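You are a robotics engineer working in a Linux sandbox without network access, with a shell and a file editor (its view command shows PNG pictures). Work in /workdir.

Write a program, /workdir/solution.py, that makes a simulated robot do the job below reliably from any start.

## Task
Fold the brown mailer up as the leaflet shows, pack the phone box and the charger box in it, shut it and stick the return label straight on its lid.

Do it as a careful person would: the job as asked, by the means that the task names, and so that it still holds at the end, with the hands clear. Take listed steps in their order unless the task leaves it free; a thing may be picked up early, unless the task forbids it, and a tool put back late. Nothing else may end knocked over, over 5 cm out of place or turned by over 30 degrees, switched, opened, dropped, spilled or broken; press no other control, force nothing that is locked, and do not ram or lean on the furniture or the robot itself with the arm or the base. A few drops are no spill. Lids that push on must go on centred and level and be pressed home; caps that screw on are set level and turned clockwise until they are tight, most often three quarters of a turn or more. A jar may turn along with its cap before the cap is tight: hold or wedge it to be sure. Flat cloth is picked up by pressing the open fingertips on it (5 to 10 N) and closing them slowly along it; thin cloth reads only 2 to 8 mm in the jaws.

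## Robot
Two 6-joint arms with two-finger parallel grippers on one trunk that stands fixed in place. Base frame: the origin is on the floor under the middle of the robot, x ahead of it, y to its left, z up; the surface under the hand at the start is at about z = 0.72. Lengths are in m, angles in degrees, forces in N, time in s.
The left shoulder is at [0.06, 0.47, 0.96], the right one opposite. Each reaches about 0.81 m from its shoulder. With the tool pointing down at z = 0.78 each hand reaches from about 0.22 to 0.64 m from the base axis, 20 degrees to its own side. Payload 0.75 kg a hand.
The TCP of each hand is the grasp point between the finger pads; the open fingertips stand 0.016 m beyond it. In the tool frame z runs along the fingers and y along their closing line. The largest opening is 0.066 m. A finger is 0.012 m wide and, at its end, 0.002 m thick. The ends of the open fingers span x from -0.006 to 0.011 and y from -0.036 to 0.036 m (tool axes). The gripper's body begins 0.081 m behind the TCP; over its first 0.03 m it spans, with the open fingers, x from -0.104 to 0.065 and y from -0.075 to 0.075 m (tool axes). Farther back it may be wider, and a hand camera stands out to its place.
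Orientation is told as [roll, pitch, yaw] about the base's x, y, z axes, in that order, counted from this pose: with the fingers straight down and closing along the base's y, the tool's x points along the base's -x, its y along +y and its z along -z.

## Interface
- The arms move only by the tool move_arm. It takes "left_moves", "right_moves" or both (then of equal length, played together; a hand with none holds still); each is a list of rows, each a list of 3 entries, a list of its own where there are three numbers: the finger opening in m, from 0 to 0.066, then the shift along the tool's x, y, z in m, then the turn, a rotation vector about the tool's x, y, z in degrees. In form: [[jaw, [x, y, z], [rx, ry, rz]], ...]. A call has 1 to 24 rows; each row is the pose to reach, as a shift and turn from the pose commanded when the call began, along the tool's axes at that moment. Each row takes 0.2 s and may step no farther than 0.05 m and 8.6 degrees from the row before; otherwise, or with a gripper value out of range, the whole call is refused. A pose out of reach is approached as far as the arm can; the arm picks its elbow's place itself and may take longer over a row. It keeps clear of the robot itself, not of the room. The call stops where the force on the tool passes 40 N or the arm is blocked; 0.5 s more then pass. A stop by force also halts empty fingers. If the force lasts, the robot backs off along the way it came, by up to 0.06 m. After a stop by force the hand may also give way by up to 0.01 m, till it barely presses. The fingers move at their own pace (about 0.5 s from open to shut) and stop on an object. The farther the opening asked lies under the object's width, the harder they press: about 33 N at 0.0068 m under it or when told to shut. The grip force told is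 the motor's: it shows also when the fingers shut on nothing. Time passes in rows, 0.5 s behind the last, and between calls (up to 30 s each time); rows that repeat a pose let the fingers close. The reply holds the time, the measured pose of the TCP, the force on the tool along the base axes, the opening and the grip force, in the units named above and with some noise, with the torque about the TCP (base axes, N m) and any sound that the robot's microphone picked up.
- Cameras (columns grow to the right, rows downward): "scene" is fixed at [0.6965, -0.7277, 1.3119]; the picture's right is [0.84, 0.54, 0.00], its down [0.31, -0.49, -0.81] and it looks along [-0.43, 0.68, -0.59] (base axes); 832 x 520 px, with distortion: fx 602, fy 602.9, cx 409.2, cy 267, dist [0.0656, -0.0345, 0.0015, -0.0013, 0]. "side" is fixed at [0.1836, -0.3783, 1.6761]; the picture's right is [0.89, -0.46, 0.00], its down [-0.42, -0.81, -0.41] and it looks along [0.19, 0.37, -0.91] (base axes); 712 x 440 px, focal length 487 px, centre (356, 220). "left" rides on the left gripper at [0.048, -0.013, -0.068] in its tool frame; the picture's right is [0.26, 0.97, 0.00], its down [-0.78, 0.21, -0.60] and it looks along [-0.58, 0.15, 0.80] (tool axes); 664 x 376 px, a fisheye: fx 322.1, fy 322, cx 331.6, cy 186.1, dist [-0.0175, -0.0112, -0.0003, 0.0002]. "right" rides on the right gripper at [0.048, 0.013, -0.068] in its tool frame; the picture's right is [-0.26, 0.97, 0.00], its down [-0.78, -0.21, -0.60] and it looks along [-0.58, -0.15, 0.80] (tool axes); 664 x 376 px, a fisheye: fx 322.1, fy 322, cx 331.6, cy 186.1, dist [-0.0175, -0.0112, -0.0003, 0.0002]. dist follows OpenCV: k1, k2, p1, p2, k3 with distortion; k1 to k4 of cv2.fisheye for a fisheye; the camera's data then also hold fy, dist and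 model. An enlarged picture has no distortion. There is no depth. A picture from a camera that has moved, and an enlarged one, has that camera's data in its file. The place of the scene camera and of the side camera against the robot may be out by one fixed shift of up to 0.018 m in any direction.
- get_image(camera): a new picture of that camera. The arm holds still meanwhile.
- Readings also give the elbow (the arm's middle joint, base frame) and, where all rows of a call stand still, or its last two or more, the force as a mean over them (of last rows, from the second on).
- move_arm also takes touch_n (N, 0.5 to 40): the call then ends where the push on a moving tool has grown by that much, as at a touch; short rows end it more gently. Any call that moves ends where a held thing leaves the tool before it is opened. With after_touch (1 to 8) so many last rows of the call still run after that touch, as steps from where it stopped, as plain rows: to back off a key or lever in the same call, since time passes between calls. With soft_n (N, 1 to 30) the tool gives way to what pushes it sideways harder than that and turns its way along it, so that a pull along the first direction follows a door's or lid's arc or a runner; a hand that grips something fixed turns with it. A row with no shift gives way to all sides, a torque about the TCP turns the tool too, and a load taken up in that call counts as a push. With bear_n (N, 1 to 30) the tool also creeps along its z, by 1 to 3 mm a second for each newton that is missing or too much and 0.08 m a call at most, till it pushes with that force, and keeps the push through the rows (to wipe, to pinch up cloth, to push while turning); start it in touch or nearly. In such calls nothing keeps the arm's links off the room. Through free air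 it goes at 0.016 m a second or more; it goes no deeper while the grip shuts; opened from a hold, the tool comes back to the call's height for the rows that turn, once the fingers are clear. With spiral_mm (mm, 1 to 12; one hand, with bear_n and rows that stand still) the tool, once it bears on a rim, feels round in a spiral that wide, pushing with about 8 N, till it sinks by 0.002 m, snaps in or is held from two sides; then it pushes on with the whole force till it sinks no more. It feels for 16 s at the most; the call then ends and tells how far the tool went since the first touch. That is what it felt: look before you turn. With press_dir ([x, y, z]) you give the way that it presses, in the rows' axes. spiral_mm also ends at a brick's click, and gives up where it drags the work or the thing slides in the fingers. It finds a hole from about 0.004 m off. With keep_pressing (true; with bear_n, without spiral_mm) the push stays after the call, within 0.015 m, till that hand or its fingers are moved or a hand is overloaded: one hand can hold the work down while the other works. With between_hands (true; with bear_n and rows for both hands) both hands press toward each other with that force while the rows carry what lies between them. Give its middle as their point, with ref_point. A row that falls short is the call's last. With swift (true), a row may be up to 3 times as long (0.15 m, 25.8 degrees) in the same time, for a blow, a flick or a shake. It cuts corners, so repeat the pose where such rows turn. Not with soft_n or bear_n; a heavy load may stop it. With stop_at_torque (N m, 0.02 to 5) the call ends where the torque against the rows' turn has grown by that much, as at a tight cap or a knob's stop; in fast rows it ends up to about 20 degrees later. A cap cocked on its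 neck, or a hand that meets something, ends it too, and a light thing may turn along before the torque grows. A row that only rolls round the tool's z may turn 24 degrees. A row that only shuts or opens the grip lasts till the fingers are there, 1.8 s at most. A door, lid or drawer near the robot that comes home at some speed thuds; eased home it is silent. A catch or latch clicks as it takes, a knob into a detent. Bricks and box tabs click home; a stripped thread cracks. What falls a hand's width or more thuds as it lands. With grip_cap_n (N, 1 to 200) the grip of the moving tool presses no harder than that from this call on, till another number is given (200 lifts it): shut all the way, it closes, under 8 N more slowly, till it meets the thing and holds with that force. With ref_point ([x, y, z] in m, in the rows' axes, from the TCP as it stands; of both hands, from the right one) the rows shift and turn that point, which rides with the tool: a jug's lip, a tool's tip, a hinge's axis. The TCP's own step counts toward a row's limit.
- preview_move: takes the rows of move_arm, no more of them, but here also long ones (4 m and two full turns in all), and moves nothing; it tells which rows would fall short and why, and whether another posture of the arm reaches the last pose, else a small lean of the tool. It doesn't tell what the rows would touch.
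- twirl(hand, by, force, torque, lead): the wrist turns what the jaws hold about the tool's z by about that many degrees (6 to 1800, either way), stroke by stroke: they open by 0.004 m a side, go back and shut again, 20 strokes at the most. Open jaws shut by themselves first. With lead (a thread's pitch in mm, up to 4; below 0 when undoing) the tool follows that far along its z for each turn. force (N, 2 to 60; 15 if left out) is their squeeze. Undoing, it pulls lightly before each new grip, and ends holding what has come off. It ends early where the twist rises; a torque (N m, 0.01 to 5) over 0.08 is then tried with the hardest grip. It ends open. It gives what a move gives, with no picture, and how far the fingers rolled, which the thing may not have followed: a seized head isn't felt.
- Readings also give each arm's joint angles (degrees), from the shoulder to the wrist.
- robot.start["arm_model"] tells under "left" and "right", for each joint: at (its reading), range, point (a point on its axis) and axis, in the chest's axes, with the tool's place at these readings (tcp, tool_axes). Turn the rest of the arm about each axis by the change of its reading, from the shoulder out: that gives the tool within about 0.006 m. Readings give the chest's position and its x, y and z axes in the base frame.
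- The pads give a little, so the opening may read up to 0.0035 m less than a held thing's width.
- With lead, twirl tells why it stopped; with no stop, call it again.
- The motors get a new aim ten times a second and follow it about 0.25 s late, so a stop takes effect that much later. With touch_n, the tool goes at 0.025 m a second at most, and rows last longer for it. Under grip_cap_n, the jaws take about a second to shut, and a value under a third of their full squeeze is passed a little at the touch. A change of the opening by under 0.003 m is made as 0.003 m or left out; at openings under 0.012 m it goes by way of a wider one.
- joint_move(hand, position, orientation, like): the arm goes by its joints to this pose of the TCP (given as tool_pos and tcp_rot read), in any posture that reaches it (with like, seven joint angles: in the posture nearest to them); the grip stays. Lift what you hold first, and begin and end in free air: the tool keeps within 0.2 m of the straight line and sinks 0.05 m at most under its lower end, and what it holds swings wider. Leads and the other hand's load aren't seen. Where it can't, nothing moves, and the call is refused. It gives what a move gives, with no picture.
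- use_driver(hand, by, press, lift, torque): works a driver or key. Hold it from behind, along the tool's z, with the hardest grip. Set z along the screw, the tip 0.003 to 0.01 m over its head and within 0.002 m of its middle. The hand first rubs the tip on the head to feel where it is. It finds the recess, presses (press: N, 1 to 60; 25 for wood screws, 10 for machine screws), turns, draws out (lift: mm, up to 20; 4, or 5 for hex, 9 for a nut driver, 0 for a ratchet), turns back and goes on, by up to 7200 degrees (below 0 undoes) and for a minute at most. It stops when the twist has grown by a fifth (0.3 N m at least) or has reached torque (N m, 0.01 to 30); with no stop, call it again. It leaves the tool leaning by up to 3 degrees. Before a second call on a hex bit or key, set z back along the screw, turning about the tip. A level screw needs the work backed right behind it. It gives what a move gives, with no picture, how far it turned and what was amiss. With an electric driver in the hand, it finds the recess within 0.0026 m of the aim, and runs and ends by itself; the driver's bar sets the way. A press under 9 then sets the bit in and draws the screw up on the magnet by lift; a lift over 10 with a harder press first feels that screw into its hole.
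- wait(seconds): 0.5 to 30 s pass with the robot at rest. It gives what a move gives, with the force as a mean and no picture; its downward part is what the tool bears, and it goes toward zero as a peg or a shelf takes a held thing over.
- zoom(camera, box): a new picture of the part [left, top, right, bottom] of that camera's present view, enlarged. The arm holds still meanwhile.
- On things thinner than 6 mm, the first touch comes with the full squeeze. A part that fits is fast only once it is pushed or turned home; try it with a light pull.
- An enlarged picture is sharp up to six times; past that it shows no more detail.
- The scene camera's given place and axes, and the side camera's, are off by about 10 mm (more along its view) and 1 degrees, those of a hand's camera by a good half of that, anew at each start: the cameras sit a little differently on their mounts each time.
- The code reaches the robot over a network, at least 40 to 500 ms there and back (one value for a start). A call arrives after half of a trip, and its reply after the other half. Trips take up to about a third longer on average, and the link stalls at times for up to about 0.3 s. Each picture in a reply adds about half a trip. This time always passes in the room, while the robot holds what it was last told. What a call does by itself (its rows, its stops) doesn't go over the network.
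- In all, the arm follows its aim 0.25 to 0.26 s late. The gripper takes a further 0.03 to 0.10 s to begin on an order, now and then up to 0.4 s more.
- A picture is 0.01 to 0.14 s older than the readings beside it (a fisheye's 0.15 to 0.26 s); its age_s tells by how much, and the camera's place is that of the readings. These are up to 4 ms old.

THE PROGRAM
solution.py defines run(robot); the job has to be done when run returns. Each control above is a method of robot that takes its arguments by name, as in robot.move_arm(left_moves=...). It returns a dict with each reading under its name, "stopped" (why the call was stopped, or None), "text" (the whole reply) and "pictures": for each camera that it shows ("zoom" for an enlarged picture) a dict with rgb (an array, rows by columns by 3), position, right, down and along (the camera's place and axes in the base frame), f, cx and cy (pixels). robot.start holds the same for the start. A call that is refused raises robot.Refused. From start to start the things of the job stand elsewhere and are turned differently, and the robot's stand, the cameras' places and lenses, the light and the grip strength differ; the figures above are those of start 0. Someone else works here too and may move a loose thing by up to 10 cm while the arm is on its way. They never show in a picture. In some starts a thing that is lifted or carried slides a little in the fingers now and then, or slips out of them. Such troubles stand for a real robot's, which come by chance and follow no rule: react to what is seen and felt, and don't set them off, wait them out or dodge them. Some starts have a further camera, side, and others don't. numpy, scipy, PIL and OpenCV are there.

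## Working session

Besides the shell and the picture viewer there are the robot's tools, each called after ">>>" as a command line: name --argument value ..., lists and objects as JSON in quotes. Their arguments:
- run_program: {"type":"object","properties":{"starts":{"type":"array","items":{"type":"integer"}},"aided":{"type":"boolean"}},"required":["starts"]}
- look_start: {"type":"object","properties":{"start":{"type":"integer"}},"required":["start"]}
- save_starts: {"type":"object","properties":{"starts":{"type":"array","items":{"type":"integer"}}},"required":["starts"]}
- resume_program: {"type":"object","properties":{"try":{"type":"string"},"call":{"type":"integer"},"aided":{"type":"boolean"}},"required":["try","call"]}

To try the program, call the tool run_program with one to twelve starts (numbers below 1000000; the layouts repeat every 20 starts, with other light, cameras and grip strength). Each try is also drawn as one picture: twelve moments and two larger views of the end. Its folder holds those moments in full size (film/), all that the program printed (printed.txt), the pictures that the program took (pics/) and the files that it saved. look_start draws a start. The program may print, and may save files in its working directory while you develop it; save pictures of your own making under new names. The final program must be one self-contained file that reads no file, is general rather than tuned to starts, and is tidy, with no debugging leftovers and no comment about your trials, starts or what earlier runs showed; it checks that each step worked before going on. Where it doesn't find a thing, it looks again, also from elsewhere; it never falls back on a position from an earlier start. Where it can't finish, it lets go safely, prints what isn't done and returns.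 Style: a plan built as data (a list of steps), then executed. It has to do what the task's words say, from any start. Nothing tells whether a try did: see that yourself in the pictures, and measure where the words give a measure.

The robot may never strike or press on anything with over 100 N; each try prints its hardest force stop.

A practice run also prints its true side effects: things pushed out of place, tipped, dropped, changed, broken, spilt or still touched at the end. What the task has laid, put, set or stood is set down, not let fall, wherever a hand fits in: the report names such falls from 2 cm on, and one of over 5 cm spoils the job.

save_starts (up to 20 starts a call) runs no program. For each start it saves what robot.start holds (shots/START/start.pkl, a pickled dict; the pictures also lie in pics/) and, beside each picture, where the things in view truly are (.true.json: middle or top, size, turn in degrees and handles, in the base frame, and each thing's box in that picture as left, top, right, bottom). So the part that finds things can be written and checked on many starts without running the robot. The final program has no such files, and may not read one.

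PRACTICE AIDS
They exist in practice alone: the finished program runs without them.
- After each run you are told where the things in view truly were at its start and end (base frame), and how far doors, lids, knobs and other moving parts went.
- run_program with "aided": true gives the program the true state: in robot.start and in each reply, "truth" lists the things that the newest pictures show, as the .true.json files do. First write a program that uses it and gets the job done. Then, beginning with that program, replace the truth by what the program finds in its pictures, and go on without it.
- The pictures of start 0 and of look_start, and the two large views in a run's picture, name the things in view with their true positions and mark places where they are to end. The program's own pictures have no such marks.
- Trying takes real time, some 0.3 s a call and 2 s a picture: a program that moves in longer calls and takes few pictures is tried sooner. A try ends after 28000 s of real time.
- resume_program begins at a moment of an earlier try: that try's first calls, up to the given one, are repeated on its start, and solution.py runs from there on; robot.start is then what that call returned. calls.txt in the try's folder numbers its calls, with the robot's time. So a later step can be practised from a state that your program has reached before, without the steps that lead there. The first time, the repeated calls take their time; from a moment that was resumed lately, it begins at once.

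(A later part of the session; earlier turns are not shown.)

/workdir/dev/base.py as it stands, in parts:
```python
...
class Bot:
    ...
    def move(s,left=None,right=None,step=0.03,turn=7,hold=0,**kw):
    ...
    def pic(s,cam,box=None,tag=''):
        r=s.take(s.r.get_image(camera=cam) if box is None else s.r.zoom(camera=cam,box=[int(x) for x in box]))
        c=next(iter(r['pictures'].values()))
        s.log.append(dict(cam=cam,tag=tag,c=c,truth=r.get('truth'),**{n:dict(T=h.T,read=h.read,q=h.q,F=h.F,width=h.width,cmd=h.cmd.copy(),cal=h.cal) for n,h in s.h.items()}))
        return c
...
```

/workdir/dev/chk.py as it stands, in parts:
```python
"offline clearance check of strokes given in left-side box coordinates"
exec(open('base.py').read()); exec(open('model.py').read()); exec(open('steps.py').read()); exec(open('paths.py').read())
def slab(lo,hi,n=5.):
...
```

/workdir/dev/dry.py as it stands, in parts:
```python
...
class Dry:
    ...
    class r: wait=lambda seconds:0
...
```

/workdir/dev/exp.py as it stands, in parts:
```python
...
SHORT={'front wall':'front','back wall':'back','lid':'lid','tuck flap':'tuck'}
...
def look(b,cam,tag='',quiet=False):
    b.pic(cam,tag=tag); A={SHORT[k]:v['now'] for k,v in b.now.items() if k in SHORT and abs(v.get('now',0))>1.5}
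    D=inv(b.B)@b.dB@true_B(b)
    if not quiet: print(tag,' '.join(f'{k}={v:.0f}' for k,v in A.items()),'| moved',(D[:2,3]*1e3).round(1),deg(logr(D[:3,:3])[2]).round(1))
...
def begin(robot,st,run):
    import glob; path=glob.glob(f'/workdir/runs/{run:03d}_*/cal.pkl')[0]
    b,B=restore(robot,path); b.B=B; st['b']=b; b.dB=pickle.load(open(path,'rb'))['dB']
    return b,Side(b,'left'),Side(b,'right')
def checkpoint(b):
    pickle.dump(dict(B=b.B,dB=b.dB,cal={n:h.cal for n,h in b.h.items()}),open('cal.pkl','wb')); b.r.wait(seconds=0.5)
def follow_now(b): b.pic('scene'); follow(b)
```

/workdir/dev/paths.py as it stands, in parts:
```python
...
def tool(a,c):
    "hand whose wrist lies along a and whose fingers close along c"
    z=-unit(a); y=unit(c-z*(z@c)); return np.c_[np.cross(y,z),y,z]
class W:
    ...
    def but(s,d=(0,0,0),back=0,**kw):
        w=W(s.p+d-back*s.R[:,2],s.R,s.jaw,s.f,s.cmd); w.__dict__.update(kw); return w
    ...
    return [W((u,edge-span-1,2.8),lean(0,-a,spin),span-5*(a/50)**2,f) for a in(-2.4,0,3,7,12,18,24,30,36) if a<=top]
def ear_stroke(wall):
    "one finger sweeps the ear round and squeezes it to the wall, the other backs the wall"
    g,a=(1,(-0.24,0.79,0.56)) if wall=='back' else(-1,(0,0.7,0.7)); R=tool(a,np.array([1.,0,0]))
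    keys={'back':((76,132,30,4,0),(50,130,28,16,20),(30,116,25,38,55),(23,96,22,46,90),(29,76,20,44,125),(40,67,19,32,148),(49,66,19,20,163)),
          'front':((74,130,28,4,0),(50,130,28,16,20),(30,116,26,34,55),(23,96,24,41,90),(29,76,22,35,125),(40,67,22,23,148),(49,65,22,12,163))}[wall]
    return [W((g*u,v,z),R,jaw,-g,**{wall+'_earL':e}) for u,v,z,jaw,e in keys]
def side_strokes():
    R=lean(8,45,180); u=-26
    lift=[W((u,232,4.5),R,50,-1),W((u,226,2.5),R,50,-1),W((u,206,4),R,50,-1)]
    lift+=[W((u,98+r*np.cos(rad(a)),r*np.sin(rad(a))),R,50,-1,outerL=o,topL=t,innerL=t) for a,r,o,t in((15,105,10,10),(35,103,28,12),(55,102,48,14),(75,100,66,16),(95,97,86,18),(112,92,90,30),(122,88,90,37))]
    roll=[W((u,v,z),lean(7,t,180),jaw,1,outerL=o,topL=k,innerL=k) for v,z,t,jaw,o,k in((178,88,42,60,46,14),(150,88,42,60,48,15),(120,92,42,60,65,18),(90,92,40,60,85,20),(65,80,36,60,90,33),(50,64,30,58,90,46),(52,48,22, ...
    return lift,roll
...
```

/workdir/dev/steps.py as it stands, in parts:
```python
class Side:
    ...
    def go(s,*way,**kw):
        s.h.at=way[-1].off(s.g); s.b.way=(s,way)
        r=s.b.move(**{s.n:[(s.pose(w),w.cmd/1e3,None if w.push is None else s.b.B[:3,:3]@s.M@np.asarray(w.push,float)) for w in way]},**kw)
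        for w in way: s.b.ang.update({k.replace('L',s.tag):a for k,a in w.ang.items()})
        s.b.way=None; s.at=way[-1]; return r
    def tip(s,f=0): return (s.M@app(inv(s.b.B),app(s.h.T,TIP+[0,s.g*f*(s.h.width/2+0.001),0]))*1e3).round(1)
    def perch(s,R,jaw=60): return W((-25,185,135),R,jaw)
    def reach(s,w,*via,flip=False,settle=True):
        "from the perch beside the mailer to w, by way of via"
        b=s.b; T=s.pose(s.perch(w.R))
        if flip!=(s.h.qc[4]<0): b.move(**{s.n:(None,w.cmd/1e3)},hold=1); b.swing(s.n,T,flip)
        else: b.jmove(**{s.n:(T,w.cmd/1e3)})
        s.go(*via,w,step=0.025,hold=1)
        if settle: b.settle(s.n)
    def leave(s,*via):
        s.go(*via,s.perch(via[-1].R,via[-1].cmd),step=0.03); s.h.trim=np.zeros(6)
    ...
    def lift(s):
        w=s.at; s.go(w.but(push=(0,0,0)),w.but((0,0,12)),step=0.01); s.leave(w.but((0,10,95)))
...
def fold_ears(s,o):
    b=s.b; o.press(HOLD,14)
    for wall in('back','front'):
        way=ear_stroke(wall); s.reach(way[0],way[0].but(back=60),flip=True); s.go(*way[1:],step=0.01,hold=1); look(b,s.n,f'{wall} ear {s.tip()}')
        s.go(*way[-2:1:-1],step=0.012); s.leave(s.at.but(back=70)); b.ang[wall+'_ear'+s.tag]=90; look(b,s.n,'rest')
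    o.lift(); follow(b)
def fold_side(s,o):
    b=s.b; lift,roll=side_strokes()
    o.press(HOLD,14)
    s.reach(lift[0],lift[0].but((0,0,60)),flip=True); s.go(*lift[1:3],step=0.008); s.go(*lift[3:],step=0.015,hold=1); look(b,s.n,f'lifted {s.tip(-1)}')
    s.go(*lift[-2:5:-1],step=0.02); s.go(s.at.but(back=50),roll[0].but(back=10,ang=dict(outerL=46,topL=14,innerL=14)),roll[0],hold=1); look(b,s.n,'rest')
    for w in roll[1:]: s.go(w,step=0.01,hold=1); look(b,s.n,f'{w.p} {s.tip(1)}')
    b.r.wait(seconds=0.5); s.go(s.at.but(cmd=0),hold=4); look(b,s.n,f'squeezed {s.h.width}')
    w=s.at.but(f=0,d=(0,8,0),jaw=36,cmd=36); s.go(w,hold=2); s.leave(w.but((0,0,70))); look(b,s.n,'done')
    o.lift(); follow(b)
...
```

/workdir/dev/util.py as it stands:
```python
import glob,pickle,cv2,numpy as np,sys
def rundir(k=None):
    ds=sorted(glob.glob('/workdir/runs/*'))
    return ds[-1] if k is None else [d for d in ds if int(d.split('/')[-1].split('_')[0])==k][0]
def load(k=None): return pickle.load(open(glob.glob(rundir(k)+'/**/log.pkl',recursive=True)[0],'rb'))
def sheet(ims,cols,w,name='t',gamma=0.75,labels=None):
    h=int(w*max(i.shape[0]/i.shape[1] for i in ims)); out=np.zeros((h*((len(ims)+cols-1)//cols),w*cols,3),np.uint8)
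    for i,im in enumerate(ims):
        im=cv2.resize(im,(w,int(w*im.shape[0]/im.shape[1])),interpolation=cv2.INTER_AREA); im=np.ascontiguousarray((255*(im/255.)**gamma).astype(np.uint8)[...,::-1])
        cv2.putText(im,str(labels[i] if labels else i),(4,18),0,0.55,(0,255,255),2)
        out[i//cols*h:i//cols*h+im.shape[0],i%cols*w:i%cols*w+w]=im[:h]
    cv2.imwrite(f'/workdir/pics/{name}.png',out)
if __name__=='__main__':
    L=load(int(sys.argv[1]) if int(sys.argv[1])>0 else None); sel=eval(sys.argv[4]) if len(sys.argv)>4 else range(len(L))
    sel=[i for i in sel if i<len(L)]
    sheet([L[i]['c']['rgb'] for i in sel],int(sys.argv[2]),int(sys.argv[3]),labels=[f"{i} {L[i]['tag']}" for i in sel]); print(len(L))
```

>>> resume_program --try "035_start16" --call 172 --aided true

```text
start 16: the program ran to its end; ended at 509 s after 93 calls; force stops 0; side effects: pa box is still touched; picture: runs/036_start16/film.png
truly, at the start (base frame, m): brown mailer middle [0.332, 0.109, 0.721], turned -75.0 degrees; phone box middle [0.606, 0.345, 0.729], turned 110.0 degrees; brown mailer inside top [0.336, 0.11, 0.723], turned -75.0 degrees; charger box middle [0.371, 0.387, 0.729], turned 49.0 degrees; return label middle [0.522, -0.174, 0.795], turned -90.0 degrees; brown mailer right outer wall middle [0.364, -0.015, 0.721], turned to -0.0 degrees (shut 90.0, open 0.0); brown mailer right wall top middle [0.373, -0.046, 0.721], turned to 0.0 degrees (shut 90.0, open 0.0); brown mailer right inner wall middle [0.381, -0.078, 0.721], turned to 0.0 degrees (shut 90.0, open 0.0); brown mailer right front ear middle [0.28, -0.028, 0.721], turned to -0.0 degrees (shut 90.0, open 0.0); brown mailer right back ear middle [0.444, 0.015, 0.721], turned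 to 0.0 degrees (shut 90.0, open 0.0); brown mailer front wall middle [0.249, 0.088, 0.721], turned to 0.0 degrees (shut 90.0, open 0.0); brown mailer left inner wall middle [0.283, 0.296, 0.721], turned to 0.0 degrees (shut 90.0, open 0.0); brown mailer back wall middle [0.415, 0.131, 0.721], turned to -0.0 degrees (shut 90.0, open 0.0); brown mailer left wall top middle [0.291, 0.265, 0.721], turned to 0.0 degrees (shut 90.0, open 0.0); brown mailer left outer wall middle [0.3, 0.233, 0.721], turned to -0.0 degrees (shut 90.0, open 0.0); brown mailer left back ear middle [0.384, 0.247, 0.721], turned to 0.0 degrees (shut 90.0, open 0.0)
truly, at the end (base frame, m): brown mailer middle [0.319, 0.118, 0.721], turned -86.0 degrees; phone box middle [0.606, 0.345, 0.729], turned 110.0 degrees; brown mailer inside top [0.323, 0.119, 0.723], turned -86.0 degrees; charger box middle [0.371, 0.387, 0.729], turned 49.0 degrees; return label middle [0.522, -0.174, 0.795], turned -90.0 degrees; brown mailer left front ear middle [0.273, 0.21, 0.755], turned to 90.5 degrees (shut 90.0, open 0.0); brown mailer left outer wall middle [0.31, 0.246, 0.721], turned to 0.0 degrees (shut 90.0, open 0.0); brown mailer left back ear middle [0.349, 0.217, 0.754], turned to 86.5 degrees (shut 90.0, open 0.0); brown mailer front wall middle [0.255, 0.113, 0.75], turned to 74.9 degrees (shut 90.0, open 0.0); brown mailer left wall top middle [0.307, 0.279, 0.722], turned to 0.1 degrees (shut 90.0, open 0.0); brown mailer back wall middle [0.381, 0.123, 0.751], turned to 78.9 degrees (shut 90.0, open 0.0); brown mailer right outer wall middle [0.329, -0.009, 0.722], turned to 0.2 degrees (shut 90.0, open 0.0); brown mailer right front ear middle [0.264, -0.006, 0.748], turned to -2.4 degrees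 (shut 90.0, open 0.0); brown mailer left inner wall middle [0.305, 0.31, 0.727], turned to 10.6 degrees (shut 90.0, open 0.0); brown mailer right back ear middle [0.39, 0.004, 0.749], turned to -0.2 degrees (shut 90.0, open 0.0); brown mailer right wall top middle [0.332, -0.042, 0.722], turned to -0.2 degrees (shut 90.0, open 0.0)
truly, parts that move: brown mailer right outer wall turns from 90 (shut) to 0 (open) degrees: -0 at the start, -0.2 to 0.3 on the way, 0.2 at the end; brown mailer right wall top turns from 90 (shut) to 0 (open) degrees: 0 at the start, -0.2 to 8.2 on the way, -0.2 at the end; brown mailer right inner wall turns from 90 (shut) to 0 (open) degrees: 0 at the start, -0.1 to 30.9 on the way, 10 at the end; brown mailer right front ear turns from 90 (shut) to 0 (open) degrees: -0 at the start, -2.4 to -0 on the way, -2.4 at the end; brown mailer right back ear turns from 90 (shut) to 0 (open) degrees: 0 at the start, -16.7 to 0 on the way, -0.2 at the end; brown mailer front wall turns from 90 (shut) to 0 (open) degrees: 0 at the start, 0 to 80.8 on the way, 74.9 at the end; brown mailer left inner wall turns from 90 (shut) to 0 (open) degrees: 0 at the start, 0 to 31.6 on the way, 10.6 at the end; brown mailer back wall turns from 90 (shut) to 0 (open) degrees: -0 at the start, -0 to 86.6 on the way, 78.9 at the end
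7] front_earL=90 front=75 back_earL=87 back=70 innerR=10 | moved [4.4 0.6] 2.3
rest back=79 front=75 front_earR=-2 back_earL=87 front_earL=90 | moved [-28.1  67.4] 4.3
front ear [-56.2  64.2  23.6] front_earR=-2 back=79 innerR=10 front=75 back_earL=86 front_earL=90 | moved [-28.1  67.3] 4.3
rest back=79 front=75 front_earR=-2 back_earL=86 front_earL=90 | moved [-28.1  67.4] 4.3
swing 459.6 [  53.   19.  105.   19.   40. -126.] [  52.   19.  105.   19.   39. -126.] None
swing 471.4 [   4.    1.  146. -118.  -53.  -36.] [   4.    1.  146. -119.  -53.  -36.] None
  ! 473.4 ["left hand out of reach, approached as far as the arm can: row 6 (row 6: the arm would meet the robot's body; short by 0.009 m and 0.0 degrees)"]
  ! 474.6 ["left hand out of reach, approached as far as the arm can: row 2 (row 2: the arm would meet the robot's body; short by 0.006 m and 0.0 degrees)"]
lifted [-24.6  51.9  73.8] front=75 front_earL=90 back=79 front_earR=-2 back_earL=86 | moved [ 0.  -0.1] -0.0
rest front=75 innerL=11 back=79 front_earR=-2 front_earL=90 | moved [-0. -0.] -0.0
[-26. 150.  88.] [-24.9 150.8  87.9] front=75 innerL=11 back=79 front_earR=-2 front_earL=90 back_earL=86 | moved [-0. -0.] -0.0
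[-26. 120.  92.] [-22.9 119.9  93.3] front=75 front_earL=90 back=79 innerL=11 front_earR=-2 back_earL=86 | moved [-0.2  0. ] -0.1
[-26.  90.  92.] [-23.2  89.1  94.6] front_earL=90 front=75 back_earL=86 back=79 front_earR=-2 innerL=11 | moved [-0.2  0. ] -0.1
[-26.  65.  80.] [-24.8  65.   80.3] front_earL=90 front=75 back_earL=86 back=79 front_earR=-2 innerL=11 | moved [-0.2  0. ] -0.1
[-26.  50.  64.] [-24.5  51.2  63.6] front_earL=90 front=75 back_earL=86 back=79 front_earR=-2 | moved [-0. -0.] -0.0
[-26.  52.  48.] [-23.3  52.9  48.2] front_earL=90 front=75 back_earL=86 back=79 front_earR=-2 innerL=11 | moved [-0.2  0. ] -0.1
[-26.  60.  34.] [-23.3  60.4  34.8] front_earL=90 back_earL=86 front=75 back=79 front_earR=-2 innerL=11 | moved [-0. -0.] -0.0
[-26.  72.  24.] [-23.2  72.1  24.5] front_earL=90 back_earL=86 front=75 back=79 front_earR=-2 innerL=11 | moved [-0. -0.] -0.0
[-26.  86.  18.] [-22.1  85.9  18.7] front_earL=91 back_earL=86 front=75 back=79 front_earR=-2 innerL=11 | moved [-0. -0.] -0.0
squeezed 0.0019 front_earL=90 back_earL=86 front=75 back=79 front_earR=-2 innerL=11 | moved [-0. -0.] -0.0
ValueError('out of range left 0.003 [  35.    1.  128. -175.  -57.   36.]') [('run', 314), ('run', 461), ('fold_side', 444), ('leave', 404), ('go', 391), ('move', 124)]
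```

```bash
cd /workdir/dev; head -9 ../runs/036_start16/printed.txt | cut -c1-200; python3 util.py 36 3 640 "[1,3,5,6,7,9]"; sed -n 173,235p ../runs/036_start16/calls.txt | grep -v move_arm | tr '\n' ';'
```

```text
swing 368.1 [ 19.   6. 151. -71. -45.  18.] [ 19.   6. 150. -71. -45.  18.] None
back ear [63.4 74.7 17.1] back_earL=164 front=76 back=82 front_earR=-2 back_earR=-11 innerL=10 | moved [ 1.6 -0.2] -0.9
rest front=76 back=80 front_earR=-2 back_earR=-11 front_earL=3 innerL=10 back_earL=87 | moved [ 2.3 -1.3] -1.4
front ear [-55.   66.3  19.4] front_earL=170 front=78 back=80 front_earR=-2 back_earL=87 back_earR=-11 innerL=10 | moved [ 2.2 -1.1] -1.3
rest front=75 back=80 front_earR=-2 back_earR=-11 front_earL=91 innerL=10 back_earL=87 | moved [ 2.5 -1.3] -1.3
swing 406.1 [  32.    2.  131.   29.   35. -150.] [  32.    2.  131.   28.   35. -149.] None
swing 416.9 [ 37.  13. 137. -58. -33.  21.] [ 38.  12. 137. -58. -33.  20.] None
  ! 425.4 ['stopped in row 7 (right hand): the arm was blocked (hand on something outside); the commanded pose is now the measured one']
back ear [ 98.7 151.6  41.7] front_earL=90 front=75 back_earL=87 back=70 innerR=10 | moved [4.4 0.6] 2.3
22
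175 351.5 s get_image;182 368.1 s joint_move;186 376.0 s get_image;189 380.5 s get_image;195 392.0 s get_image;198 396.6 s get_image;202 406.1 s joint_move;207 416.9 s joint_move;213 425.7 s get_image;216 431.9 s get_image;222 443.8 s get_image;225 448.3 s get_image;228 453.3 s get_image;229 454.8 s wait;231 459.6 s joint_move;
```

View /workdir/pics/t.png

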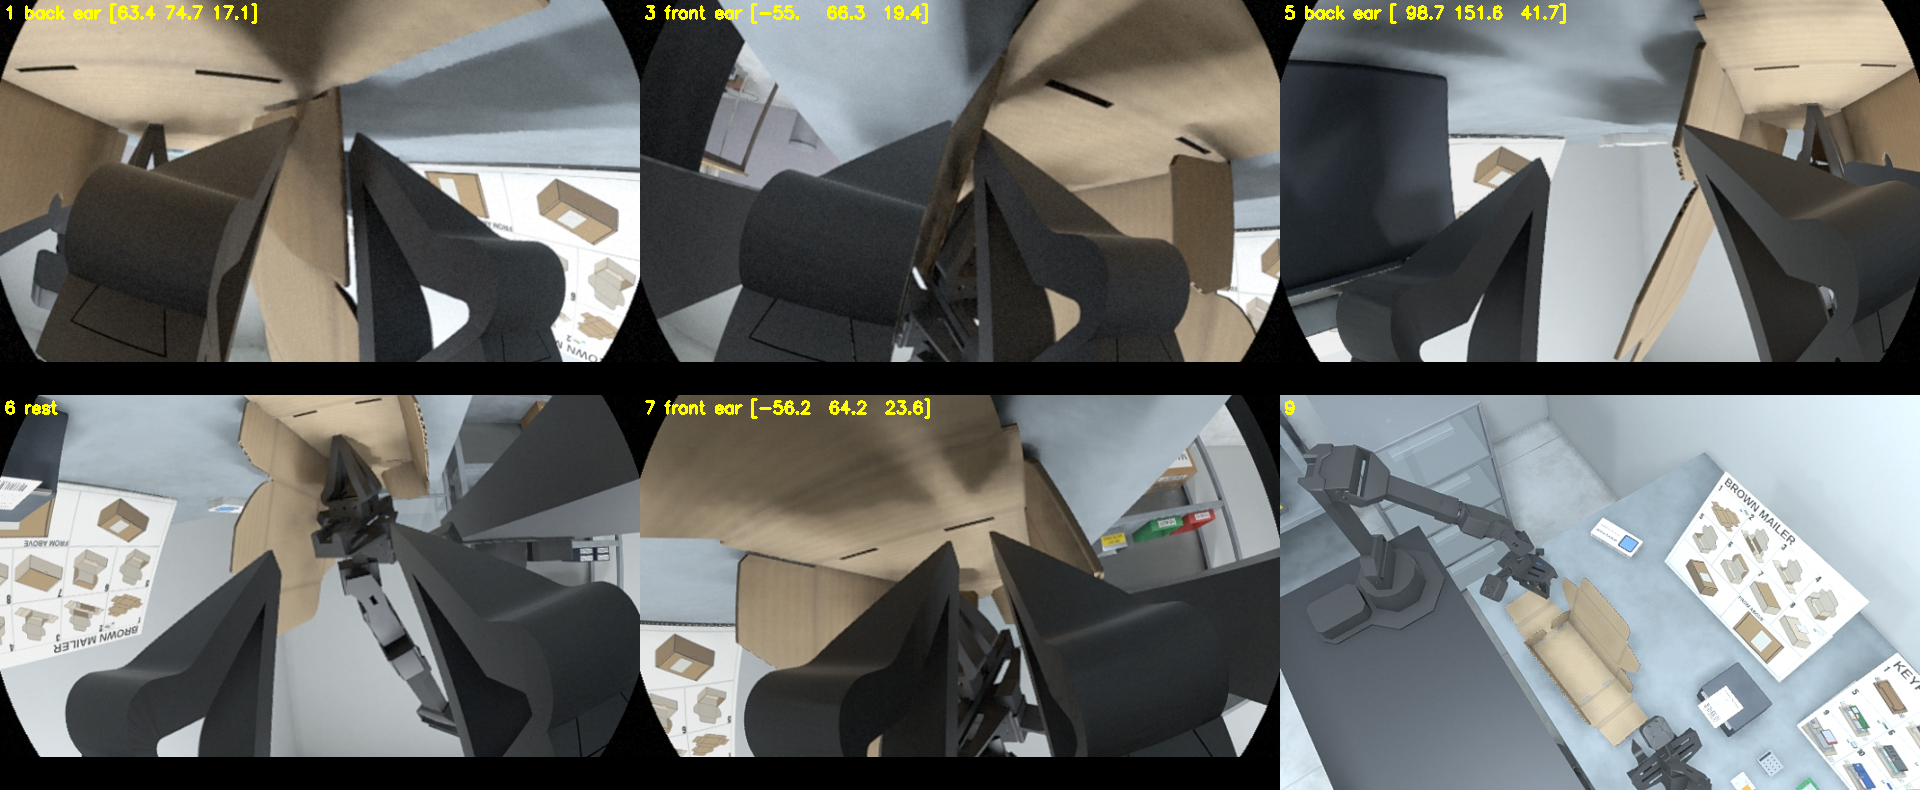

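```bash
cd /workdir/dev; python3 - <<'E'
s=open('paths.py').read()
a=s.index("def ear_stroke"); c=s.index("def side_strokes")
s=s[:a]+'''def ear_stroke(wall):
    "one finger sweeps the ear round and squeezes it to the wall, the other backs the wall"
    g=1 if wall=='back' else -1
    keys={'back':((88,135,33,4,-.1,0),(52,131,30,14,-.2,20),(30,116,26,38,-.24,55),(23,96,23,43,-.24,90),(24,84,22,40,-.24,108),(30,74,21,33,-.24,127),(40,66,20,24,-.24,150),(47,65,20,16,-.24,165)),
          'front':((88,132,30,4,.2,0),(52,130,28,16,.1,20),(30,116,26,36,0,55),(23,96,24,44,0,90),(24,84,23,42,0,108),(30,74,22,31,0,127),(41,67,22,18,0,150),(48,65,22,11,0,165))}[wall]
    return [W((g*u,v,z),tool((a,0.77,0.6) if g>0 else(a,0.7,0.7),np.array([1.,0,0])),jaw,-g,**{wall+'_earL':e}) for u,v,z,jaw,a,e in keys]
'''+s[c:]
open('paths.py','w').write(s)
s=open('steps.py').read()
s=s.replace("s.reach(way[0],way[0].but(back=60),flip=True); s.go(*way[1:],step=0.01,hold=1)","s.reach(way[0],way[0].but(back=50),flip=True); s.go(*way[1:],step=0.01,hold=8)")
s=s.replace("s.go(*way[-2:1:-1],step=0.012)","s.go(*way[-2:2:-1],step=0.012)")
s=s.replace("        s.b.way=None; s.at=way[-1]; return r","        s.b.way=None; s.at=way[-1]\n        if r and r['stopped']: raise RuntimeError('stopped')\n        return r")
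open('steps.py','w').write(s)
E
python3 dry.py "b.ang.update(front=76,back=86,innerL=10,innerR=10,back_earR=-10); fold_ears(L,R); fold_ears(R,L)"
cat > e8.py <<'E'
@guard
def run(robot,st):
    b,L,R=begin(robot,st,35); b.move(left=(None,0.06),hold=1,grip_cap_n=200); b.move(right=(None,0.06),hold=1,grip_cap_n=200); follow_now(b)
    fold_ears(L,R); fold_ears(R,L); b.pic('side'); checkpoint(b)
E
./mk.sh base.py model.py calib.py exp.py paths.py steps.py e8.py
```

```text
fold_ears:52 | l rail/wingL -0, l eye/table 5, l motor/wingL 5, r rail/wingR -0, r motor/wingR 5
fold_ears:53 | l rail/wingL 1, l eye/table 5, r rail/wingR 1
-- t 81
```

```bash
cd /workdir/dev; sed -i 's/(a,0.77,0.6)/(a,0.8,0.55)/' paths.py; python3 dry.py "b.ang.update(front=76,back=86,innerL=10,innerR=10,back_earR=-10); fold_ears(L,R); fold_ears(R,L)"; ./mk.sh base.py model.py calib.py exp.py paths.py steps.py e8.py
```

```text
fold_ears:52 | l eye/table -1, l rail/wingL 6, r eye/table 3, r rail/wingR 6
fold_ears:53 | l eye/table -1, r eye/table 3
-- t 81
```

>>> resume_program --try "035_start16" --call 172 --aided true

```text
start 16: the program ran to its end; ended at 466 s after 58 calls; force stops 0; side effects: none; picture: runs/037_start16/film.png
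truly, at the start (base frame, m): brown mailer middle [0.332, 0.109, 0.721], turned -75.0 degrees; phone box middle [0.606, 0.345, 0.729], turned 110.0 degrees; brown mailer inside top [0.336, 0.11, 0.723], turned -75.0 degrees; charger box middle [0.371, 0.387, 0.729], turned 49.0 degrees; return label middle [0.522, -0.174, 0.795], turned -90.0 degrees; brown mailer right outer wall middle [0.364, -0.015, 0.721], turned to -0.0 degrees (shut 90.0, open 0.0); brown mailer right wall top middle [0.373, -0.046, 0.721], turned to 0.0 degrees (shut 90.0, open 0.0); brown mailer right inner wall middle [0.381, -0.078, 0.721], turned to 0.0 degrees (shut 90.0, open 0.0); brown mailer right front ear middle [0.28, -0.028, 0.721], turned to -0.0 degrees (shut 90.0, open 0.0); brown mailer right back ear middle [0.444, 0.015, 0.721], turned to 0.0 degrees (shut 90.0, open 0.0); brown mailer front wall middle [0.249, 0.088, 0.721], turned to 0.0 degrees (shut 90.0, open 0.0); brown mailer left inner wall middle [0.283, 0.296, 0.721], turned to 0.0 degrees (shut 90.0, open 0.0); brown mailer back wall middle [0.415, 0.131, 0.721], turned to -0.0 degrees (shut 90.0, open 0.0); brown mailer left wall top middle [0.291, 0.265, 0.721], turned to 0.0 degrees (shut 90.0, open 0.0); brown mailer left outer wall middle [0.3, 0.233, 0.721], turned to -0.0 degrees (shut 90.0, open 0.0); brown mailer left back ear middle [0.384, 0.247, 0.721], turned to 0.0 degrees (shut 90.0, open 0.0)
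truly, at the end (base frame, m): brown mailer middle [0.353, 0.048, 0.721], turned -89.0 degrees; phone box middle [0.606, 0.345, 0.729], turned 110.0 degrees; brown mailer inside top [0.357, 0.048, 0.723], turned -89.0 degrees; charger box middle [0.371, 0.387, 0.729], turned 49.0 degrees; return label middle [0.522, -0.174, 0.795], turned -90.0 degrees; brown mailer left lid wing middle [0.416, 0.158, 0.836], turned to 1.1 degrees (shut 90.0, open 0.0); brown mailer right lid wing middle [0.418, -0.06, 0.836], turned to 0.4 degrees (shut 90.0, open 0.0); brown mailer left inner wall middle [0.351, 0.241, 0.727], turned to 10.5 degrees (shut 90.0, open 0.0); brown mailer right inner wall middle [0.355, -0.144, 0.727], turned to 10.0 degrees (shut 90.0, open 0.0); brown mailer right front ear middle [0.315, -0.045, 0.755], turned to 93.6 degrees (shut 90.0, open 0.0); brown mailer left front ear middle [0.313, 0.14, 0.755], turned to 95.6 degrees (shut 90.0, open 0.0); brown mailer left wall top middle [0.351, 0.209, 0.722], turned to -0.2 degrees (shut 90.0, open 0.0); brown mailer right wall top middle [0.355, -0.112, 0.722], turned to -0.2 degrees (shut 90.0, open 0.0); brown mailer left back ear middle [0.385, 0.147, 0.751], turned to 82.9 degrees (shut 90.0, open 0.0); brown mailer left outer wall middle [0.352, 0.176, 0.722], turned to 0.1 degrees (shut 90.0, open 0.0); brown mailer right outer wall middle [0.354, -0.08, 0.722], turned to 0.1 degrees (shut 90.0, open 0.0)
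truly, parts that move: brown mailer right outer wall turns from 90 (shut) to 0 (open) degrees: -0 at the start, -0 to 0.2 on the way, 0.1 at the end; brown mailer right wall top turns from 90 (shut) to 0 (open) degrees: 0 at the start, -0.2 to 0 on the way, -0.2 at the end; brown mailer right inner wall turns from 90 (shut) to 0 (open) degrees: 0 at the start, 0 to 10 on the way, 10 at the end; brown mailer right front ear turns from 90 (shut) to 0 (open) degrees: -0 at the start, -2.4 to 168.2 on the way, 93.6 at the end; brown mailer right back ear turns from 90 (shut) to 0 (open) degrees: 0 at the start, -10.9 to 171.5 on the way, 95.8 at the end; brown mailer front wall turns from 90 (shut) to 0 (open) degrees: 0 at the start, 0 to 81.8 on the way, 75.8 at the end; brown mailer left inner wall turns from 90 (shut) to 0 (open) degrees: 0 at the start, 0 to 10.5 on the way, 10.5 at the end; brown mailer back wall turns from 90 (shut) to 0 (open) degrees: -0 at the start, -0 to 86.9 on the way, 86.3 at the end
swing 369.2 [ 15.   8. 145. -87. -50.  29.] [ 15.   9. 145. -87. -50.  29.] None
back ear [71.  81.7 20. ] back_earL=150 front=76 back=69 front_earR=-2 innerL=10 back_earR=-11 front_earL=3 | moved [ 3.9 -3. ] -2.6
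rest front=76 back=87 front_earR=-2 back_earR=-11 front_earL=3 back_earL=83 | moved [ 4.2 -3. ] -2.7
front ear [-52.6  69.1  18.1] front_earL=172 front=79 back=87 front_earR=-2 back_earL=83 back_earR=-11 innerL=10 | moved [ 3.9 -2.9] -2.6
rest front=75 back=87 front_earR=-2 back_earR=-11 front_earL=96 innerL=10 | moved [ 4.2 -2.7] -2.7
swing 413.5 [  32.    3.  129.   29.   36. -152.] [  32.    3.  130.   29.   36. -151.] None
swing 423.2 [ 33.  15. 134. -74. -39.  33.] [ 34.  14. 133. -75. -38.  33.] None
back ear [64.3 75.6 19.4] back_earR=172 front_earL=96 front=75 back_earL=83 back=84 innerR=10 | moved [ 3.6 -0.1] 1.6
rest front_earL=96 front=75 back_earL=83 back=87 back_earR=96 innerR=10 | moved [4.  0.1] 1.8
front ear [-53.8  67.   21.2] front_earR=168 front_earL=96 front=82 back_earL=83 back=87 back_earR=96 | moved [ 3.6 -0.1] 1.6
rest front_earL=96 front=76 back_earL=83 back=87 front_earR=94 back_earR=96 | moved [4.  0.1] 1.8
```

```bash
cd /workdir/dev; python3 - <<'E'
s=open('paths.py').read()
s=s.replace("(23,96,23,43,-.24,90),(24,84,22,40,-.24,108),(30,74,21,33,-.24,127)","(23,96,23,47,-.24,90),(24,84,22,46,-.24,108),(30,74,21,35,-.24,127)")
s=s.replace("(23,96,24,44,0,90),(24,84,23,42,0,108),(30,74,22,31,0,127)","(23,96,24,48,0,90),(24,84,23,47,0,108),(30,74,22,33,0,127)")
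open('paths.py','w').write(s)
s=open('steps.py').read()
s=s.replace("s.leave(w.but((0,0,70))); look(b,s.n,'done')","s.leave(w.but((0,0,60)),w.but((0,30,90),R=lift[0].R)); look(b,s.n,'done')")
open('steps.py','w').write(s)
s=open('exp.py').read()
s=s.replace("if k in SHORT and abs(v.get('now',0))>1.5}","if k in SHORT and abs(v.get('now',0))>1.5 and abs(v['now']-b.told.get(k,1e9))>1.5}; b.told.update({k:v['now'] for k,v in b.now.items() if SHORT.get(k) in A})")
s=s.replace("st['b']=b; b.dB","st['b']=b; b.told={}; b.dB")
open('exp.py','w').write(s)
E
cat > e8.py <<'E'
@guard
def run(robot,st):
    b,L,R=begin(robot,st,37); follow_now(b)
    fold_side(L,R); b.pic('side'); checkpoint(b)
E
./mk.sh base.py model.py calib.py exp.py paths.py steps.py e8.py; tail -1 ../runs/037_start16/calls.txt
```

```text
230 465.5 s wait
```

>>> resume_program --try "037_start16" --call 230 --aided true

```text
start 16: the program ran to its end; ended at 535 s after 46 calls; force stops 0; side effects: none; picture: runs/038_start16/film.png
truly, at the start (base frame, m): brown mailer middle [0.332, 0.109, 0.721], turned -75.0 degrees; phone box middle [0.606, 0.345, 0.729], turned 110.0 degrees; brown mailer inside top [0.336, 0.11, 0.723], turned -75.0 degrees; charger box middle [0.371, 0.387, 0.729], turned 49.0 degrees; return label middle [0.522, -0.174, 0.795], turned -90.0 degrees; brown mailer right outer wall middle [0.364, -0.015, 0.721], turned to -0.0 degrees (shut 90.0, open 0.0); brown mailer right wall top middle [0.373, -0.046, 0.721], turned to 0.0 degrees (shut 90.0, open 0.0); brown mailer right inner wall middle [0.381, -0.078, 0.721], turned to 0.0 degrees (shut 90.0, open 0.0); brown mailer right front ear middle [0.28, -0.028, 0.721], turned to -0.0 degrees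 (shut 90.0, open 0.0); brown mailer right back ear middle [0.444, 0.015, 0.721], turned to 0.0 degrees (shut 90.0, open 0.0); brown mailer front wall middle [0.249, 0.088, 0.721], turned to 0.0 degrees (shut 90.0, open 0.0); brown mailer left inner wall middle [0.283, 0.296, 0.721], turned to 0.0 degrees (shut 90.0, open 0.0); brown mailer back wall middle [0.415, 0.131, 0.721], turned to -0.0 degrees (shut 90.0, open 0.0); brown mailer left wall top middle [0.291, 0.265, 0.721], turned to 0.0 degrees (shut 90.0, open 0.0); brown mailer left outer wall middle [0.3, 0.233, 0.721], turned to -0.0 degrees (shut 90.0, open 0.0); brown mailer left back ear middle [0.384, 0.247, 0.721], turned to 0.0 degrees (shut 90.0, open 0.0)
truly, at the end (base frame, m): brown mailer middle [0.354, 0.05, 0.721], turned -89.0 degrees; phone box middle [0.606, 0.345, 0.729], turned 110.0 degrees; brown mailer inside top [0.358, 0.05, 0.723], turned -89.0 degrees; charger box middle [0.371, 0.387, 0.729], turned 49.0 degrees; return label middle [0.522, -0.174, 0.795], turned -90.0 degrees; brown mailer left wall top middle [0.352, 0.185, 0.771], turned to 31.0 degrees (shut 90.0, open 0.0); brown mailer left inner wall middle [0.353, 0.16, 0.788], turned to 69.8 degrees (shut 90.0, open 0.0); brown mailer right lid wing middle [0.426, -0.058, 0.835], turned to 0.4 degrees (shut 90.0, open 0.0); brown mailer left lid wing middle [0.423, 0.159, 0.835], turned to 1.1 degrees (shut 90.0, open 0.0); brown mailer right inner wall middle [0.355, -0.143, 0.727], turned to 10.0 degrees (shut 90.0, open 0.0); brown mailer left outer wall middle [0.353, 0.167, 0.745], turned to 51.2 degrees (shut 90.0, open 0.0); brown mailer left front ear middle [0.315, 0.146, 0.754], turned to 87.0 degrees (shut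 90.0, open 0.0); brown mailer right front ear middle [0.316, -0.044, 0.754], turned to 93.6 degrees (shut 90.0, open 0.0); brown mailer right wall top middle [0.355, -0.111, 0.722], turned to -0.2 degrees (shut 90.0, open 0.0); brown mailer left back ear middle [0.388, 0.148, 0.753], turned to 83.0 degrees (shut 90.0, open 0.0); brown mailer right outer wall middle [0.355, -0.078, 0.722], turned to 0.1 degrees (shut 90.0, open 0.0)
truly, parts that move: brown mailer right outer wall turns from 90 (shut) to 0 (open) degrees: -0 at the start, -0 to 0.2 on the way, 0.1 at the end; brown mailer right wall top turns from 90 (shut) to 0 (open) degrees: 0 at the start, -0.2 to 0 on the way, -0.2 at the end; brown mailer right inner wall turns from 90 (shut) to 0 (open) degrees: 0 at the start, 0 to 10 on the way, 10 at the end; brown mailer right front ear turns from 90 (shut) to 0 (open) degrees: -0 at the start, -2.4 to 168.2 on the way, 93.6 at the end; brown mailer right back ear turns from 90 (shut) to 0 (open) degrees: 0 at the start, -10.9 to 171.5 on the way, 95.7 at the end; brown mailer front wall turns from 90 (shut) to 0 (open) degrees: 0 at the start, 0 to 81.8 on the way, 78 at the end; brown mailer left inner wall turns from 90 (shut) to 0 (open) degrees: 0 at the start, 0 to 123.2 on the way, 69.8 at the end; brown mailer back wall turns from 90 (shut) to 0 (open) degrees: -0 at the start, -0 to 86.9 on the way, 82.9 at the end
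swing 471.0 [  44.   13.  115.   23.   38. -134.] [  44.   13.  115.   22.   38. -133.] None
swing 482.6 [  17.   10.  132. -116.  -52.  -28.] [  17.   10.  132. -116.  -52.  -29.] None
lifted [-23.9  52.6  74.2] innerL=29 front_earR=94 front=76 topL=51 back_earR=96 front_earL=97 back=84 outerL=92 back_earL=105 | moved [-0.1  0.6] -0.0
rest innerL=13 topL=24 outerL=47 front_earL=96 | moved [-0.2  0.6] 0.1
[-26. 150.  88.] [-26.6 149.5  87.1] back_earL=83 | moved [-0.2  0.6] 0.1
[-26. 120.  92.] [-27.8 120.7  90.5] topL=26 outerL=63 | moved [-0.1  0.6] -0.0
[-26.  90.  92.] [-27.   92.1  90.8] topL=27 outerL=81 back_earL=88 | moved [-0.1  0.6] -0.0
[-26.  65.  80.] [-25.9  67.5  79.5] topL=44 innerL=22 outerL=91 back_earL=94 | moved [-0.1  0.6] -0.0
[-26.  50.  64.] [-25.2  51.4  64.5] topL=61 front_earL=100 innerL=31 back_earL=99 | moved [-0.1  0.6] -0.0
[-26.  52.  48.] [-25.4  51.5  50.6] topL=59 innerL=53 | moved [-0.1  0.6] -0.0
[-26.  60.  34.] [-26.   57.6  35.9] front_earL=94 innerL=81 topL=52 back_earL=90 | moved [-0.1  0.6] -0.0
[-26.  72.  24.] [-26.6  68.4  28.9] front_earL=92 innerL=104 topL=45 | moved [-0.2  0.6] 0.1
[-26.  86.  18.] [-26.6  77.2  26.4] front_earL=90 innerL=117 topL=47 | moved [-0.2  0.6] 0.1
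squeezed 0.0084 innerL=123 topL=56 front=79 | moved [-0.2 -0.1] 0.1
done topL=31 innerL=70 front_earL=87 | moved [-0.2 -0.1] 0.1
```

```bash
cd /workdir/dev; python3 - <<'E'
s=open('steps.py').read()
a=s.index("    for w in roll[1:]:"); c=s.index("    w=s.at.but(f=0")
s=s[:a]+'''    s.go(*roll[1:],step=0.01,hold=1); look(b,s.n,f'rolled {s.tip(1)} {s.h.width}')
    s.go(s.at.but(cmd=0),hold=4,grip_cap_n=12); look(b,s.n,f'squeezed {s.tip(1)} {s.h.width} {s.h.grip}')
    for k in range(4): s.go(s.at.but((0,0,-4)),step=0.002,hold=1); look(b,s.n,f'down {s.tip(1)} {s.h.width} {s.h.F}')
    s.go(s.at,hold=4,grip_cap_n=200); look(b,s.n,f'hard {s.tip(1)} {s.h.width} {s.h.grip}')
'''+s[c:]
open('steps.py','w').write(s)
s=open('paths.py').read()
s=s.replace("(72,24,4,28,90,78),(86,18,0,14,90,88)","(72,28,4,28,90,78),(87,25,0,14,90,88)")
open('paths.py','w').write(s)
E
./mk.sh base.py model.py calib.py exp.py paths.py steps.py e8.py
```

```text
(no output)
```

>>> resume_program --try "037_start16" --call 230 --aided true

```text
start 16: the program ran to its end; ended at 531 s after 39 calls; force stops 0; side effects: none; picture: runs/039_start16/film.png
truly, at the start (base frame, m): brown mailer middle [0.332, 0.109, 0.721], turned -75.0 degrees; phone box middle [0.606, 0.345, 0.729], turned 110.0 degrees; brown mailer inside top [0.336, 0.11, 0.723], turned -75.0 degrees; charger box middle [0.371, 0.387, 0.729], turned 49.0 degrees; return label middle [0.522, -0.174, 0.795], turned -90.0 degrees; brown mailer right outer wall middle [0.364, -0.015, 0.721], turned to -0.0 degrees (shut 90.0, open 0.0); brown mailer right wall top middle [0.373, -0.046, 0.721], turned to 0.0 degrees (shut 90.0, open 0.0); brown mailer right inner wall middle [0.381, -0.078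, 0.721], turned to 0.0 degrees (shut 90.0, open 0.0); brown mailer right front ear middle [0.28, -0.028, 0.721], turned to -0.0 degrees (shut 90.0, open 0.0); brown mailer right back ear middle [0.444, 0.015, 0.721], turned to 0.0 degrees (shut 90.0, open 0.0); brown mailer front wall middle [0.249, 0.088, 0.721], turned to 0.0 degrees (shut 90.0, open 0.0); brown mailer left inner wall middle [0.283, 0.296, 0.721], turned to 0.0 degrees (shut 90.0, open 0.0); brown mailer back wall middle [0.415, 0.131, 0.721], turned to -0.0 degrees (shut 90.0, open 0.0); brown mailer left wall top middle [0.291, 0.265, 0.721], turned to 0.0 degrees (shut 90.0, open 0.0); brown mailer left outer wall middle [0.3, 0.233, 0.721], turned to -0.0 degrees (shut 90.0, open 0.0); brown mailer left back ear middle [0.384, 0.247, 0.721], turned to 0.0 degrees (shut 90.0, open 0.0)
truly, at the end (base frame, m): brown mailer middle [0.353, 0.049, 0.721], turned -89.0 degrees; phone box middle [0.606, 0.345, 0.729], turned 110.0 degrees; brown mailer inside top [0.357, 0.049, 0.723], turned -89.0 degrees; charger box middle [0.371, 0.387, 0.729], turned 49.0 degrees; return label middle [0.522, -0.174, 0.795], turned -90.0 degrees; brown mailer left wall top middle [0.352, 0.185, 0.771], turned to 30.9 degrees (shut 90.0, open 0.0); brown mailer left inner wall middle [0.352, 0.159, 0.787], turned to 71.0 degrees (shut 90.0, open 0.0); brown mailer right lid wing middle [0.425, -0.059, 0.835], turned to 0.4 degrees (shut 90.0, open 0.0); brown mailer left lid wing middle [0.423, 0.158, 0.835], turned to 1.1 degrees (shut 90.0, open 0.0); brown mailer right inner wall middle [0.355, -0.144, 0.727], turned to 10.0 degrees (shut 90.0, open 0.0); brown mailer left outer wall middle [0.352, 0.166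, 0.745], turned to 51.0 degrees (shut 90.0, open 0.0); brown mailer left front ear middle [0.314, 0.144, 0.754], turned to 87.2 degrees (shut 90.0, open 0.0); brown mailer right front ear middle [0.316, -0.045, 0.754], turned to 93.6 degrees (shut 90.0, open 0.0); brown mailer right wall top middle [0.355, -0.112, 0.722], turned to -0.2 degrees (shut 90.0, open 0.0); brown mailer left back ear middle [0.388, 0.147, 0.753], turned to 83.0 degrees (shut 90.0, open 0.0); brown mailer right outer wall middle [0.354, -0.079, 0.722], turned to 0.1 degrees (shut 90.0, open 0.0)
truly, parts that move: brown mailer right outer wall turns from 90 (shut) to 0 (open) degrees: -0 at the start, -0 to 0.1 on the way, 0.1 at the end; brown mailer right wall top turns from 90 (shut) to 0 (open) degrees: 0 at the start, -0.2 to 0 on the way, -0.2 at the end; brown mailer right inner wall turns from 90 (shut) to 0 (open) degrees: 0 at the start, 0 to 10 on the way, 10 at the end; brown mailer right front ear turns from 90 (shut) to 0 (open) degrees: -0 at the start, -0 to 93.6 on the way, 93.6 at the end; brown mailer right back ear turns from 90 (shut) to 0 (open) degrees: 0 at the start, 0 to 95.8 on the way, 95.7 at the end; brown mailer front wall turns from 90 (shut) to 0 (open) degrees: 0 at the start, 0 to 81.2 on the way, 78 at the end; brown mailer left inner wall turns from 90 (shut) to 0 (open) degrees: 0 at the start, 0 to 121.3 on the way, 71 at the end; brown mailer back wall turns from 90 (shut) to 0 (open) degrees: -0 at the start, -0 to 86.3 on the way, 82.9 at the end
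swing 470.9 [  44.   13.  115.   23.   38. -134.] [  44.   13.  115.   22.   37. -134.] None
swing 482.5 [  17.   10.  132. -116.  -52.  -28.] [  17.   10.  132. -116.  -52.  -28.] None
lifted [-24.1  52.   75.7] innerL=29 front_earR=94 front=76 topL=49 back_earR=96 back=84 front_earL=97 outerL=92 back_earL=105 | moved [-0.1 -0.4] -0.0
rest innerL=13 topL=23 outerL=47 | moved [-0.1 -0.4] -0.1
rolled [-26.5  76.6  30.3] 0.0208 front_earL=89 innerL=114 outerL=90 topL=46 back_earL=90 | moved [-0.1 -0.4] -0.0
squeezed [-26.5  76.9  30.4] 0.0206 13.7 innerL=112 front=77 | moved [-0.1 -0.4] -0.0
down [-26.4  77.1  30.2] 0.0204 [-5.2  6.  15.7] topL=48 | moved [-0.1 -0.4] -0.0
down [-25.6  78.7  26.6] 0.0191 [-3.8  5.4 16.2] topL=51 front=79 | moved [-0.1 -0.4] -0.0
down [-24.9  80.7  21.3] 0.0168 [-4.3  6.2 14.7] innerL=115 topL=55 | moved [-0.2 -0.4] 0.1
down [-24.   87.6  15.1] 0.0092 [-4.3  7.7 12.9] innerL=121 topL=58 front=81 | moved [-0.2 -0.4] 0.1
hard [-23.8  88.5  14.9] 0.008 33.2  | moved [-0.2 -0.4] 0.1
done front=78 topL=31 innerL=71 front_earL=87 | moved [-0.1 -0.4] -0.1
```

```bash
cd /workdir/dev; python3 util.py 39 3 640 "[1,3,5,7,9,10]"
```

```text
12
```

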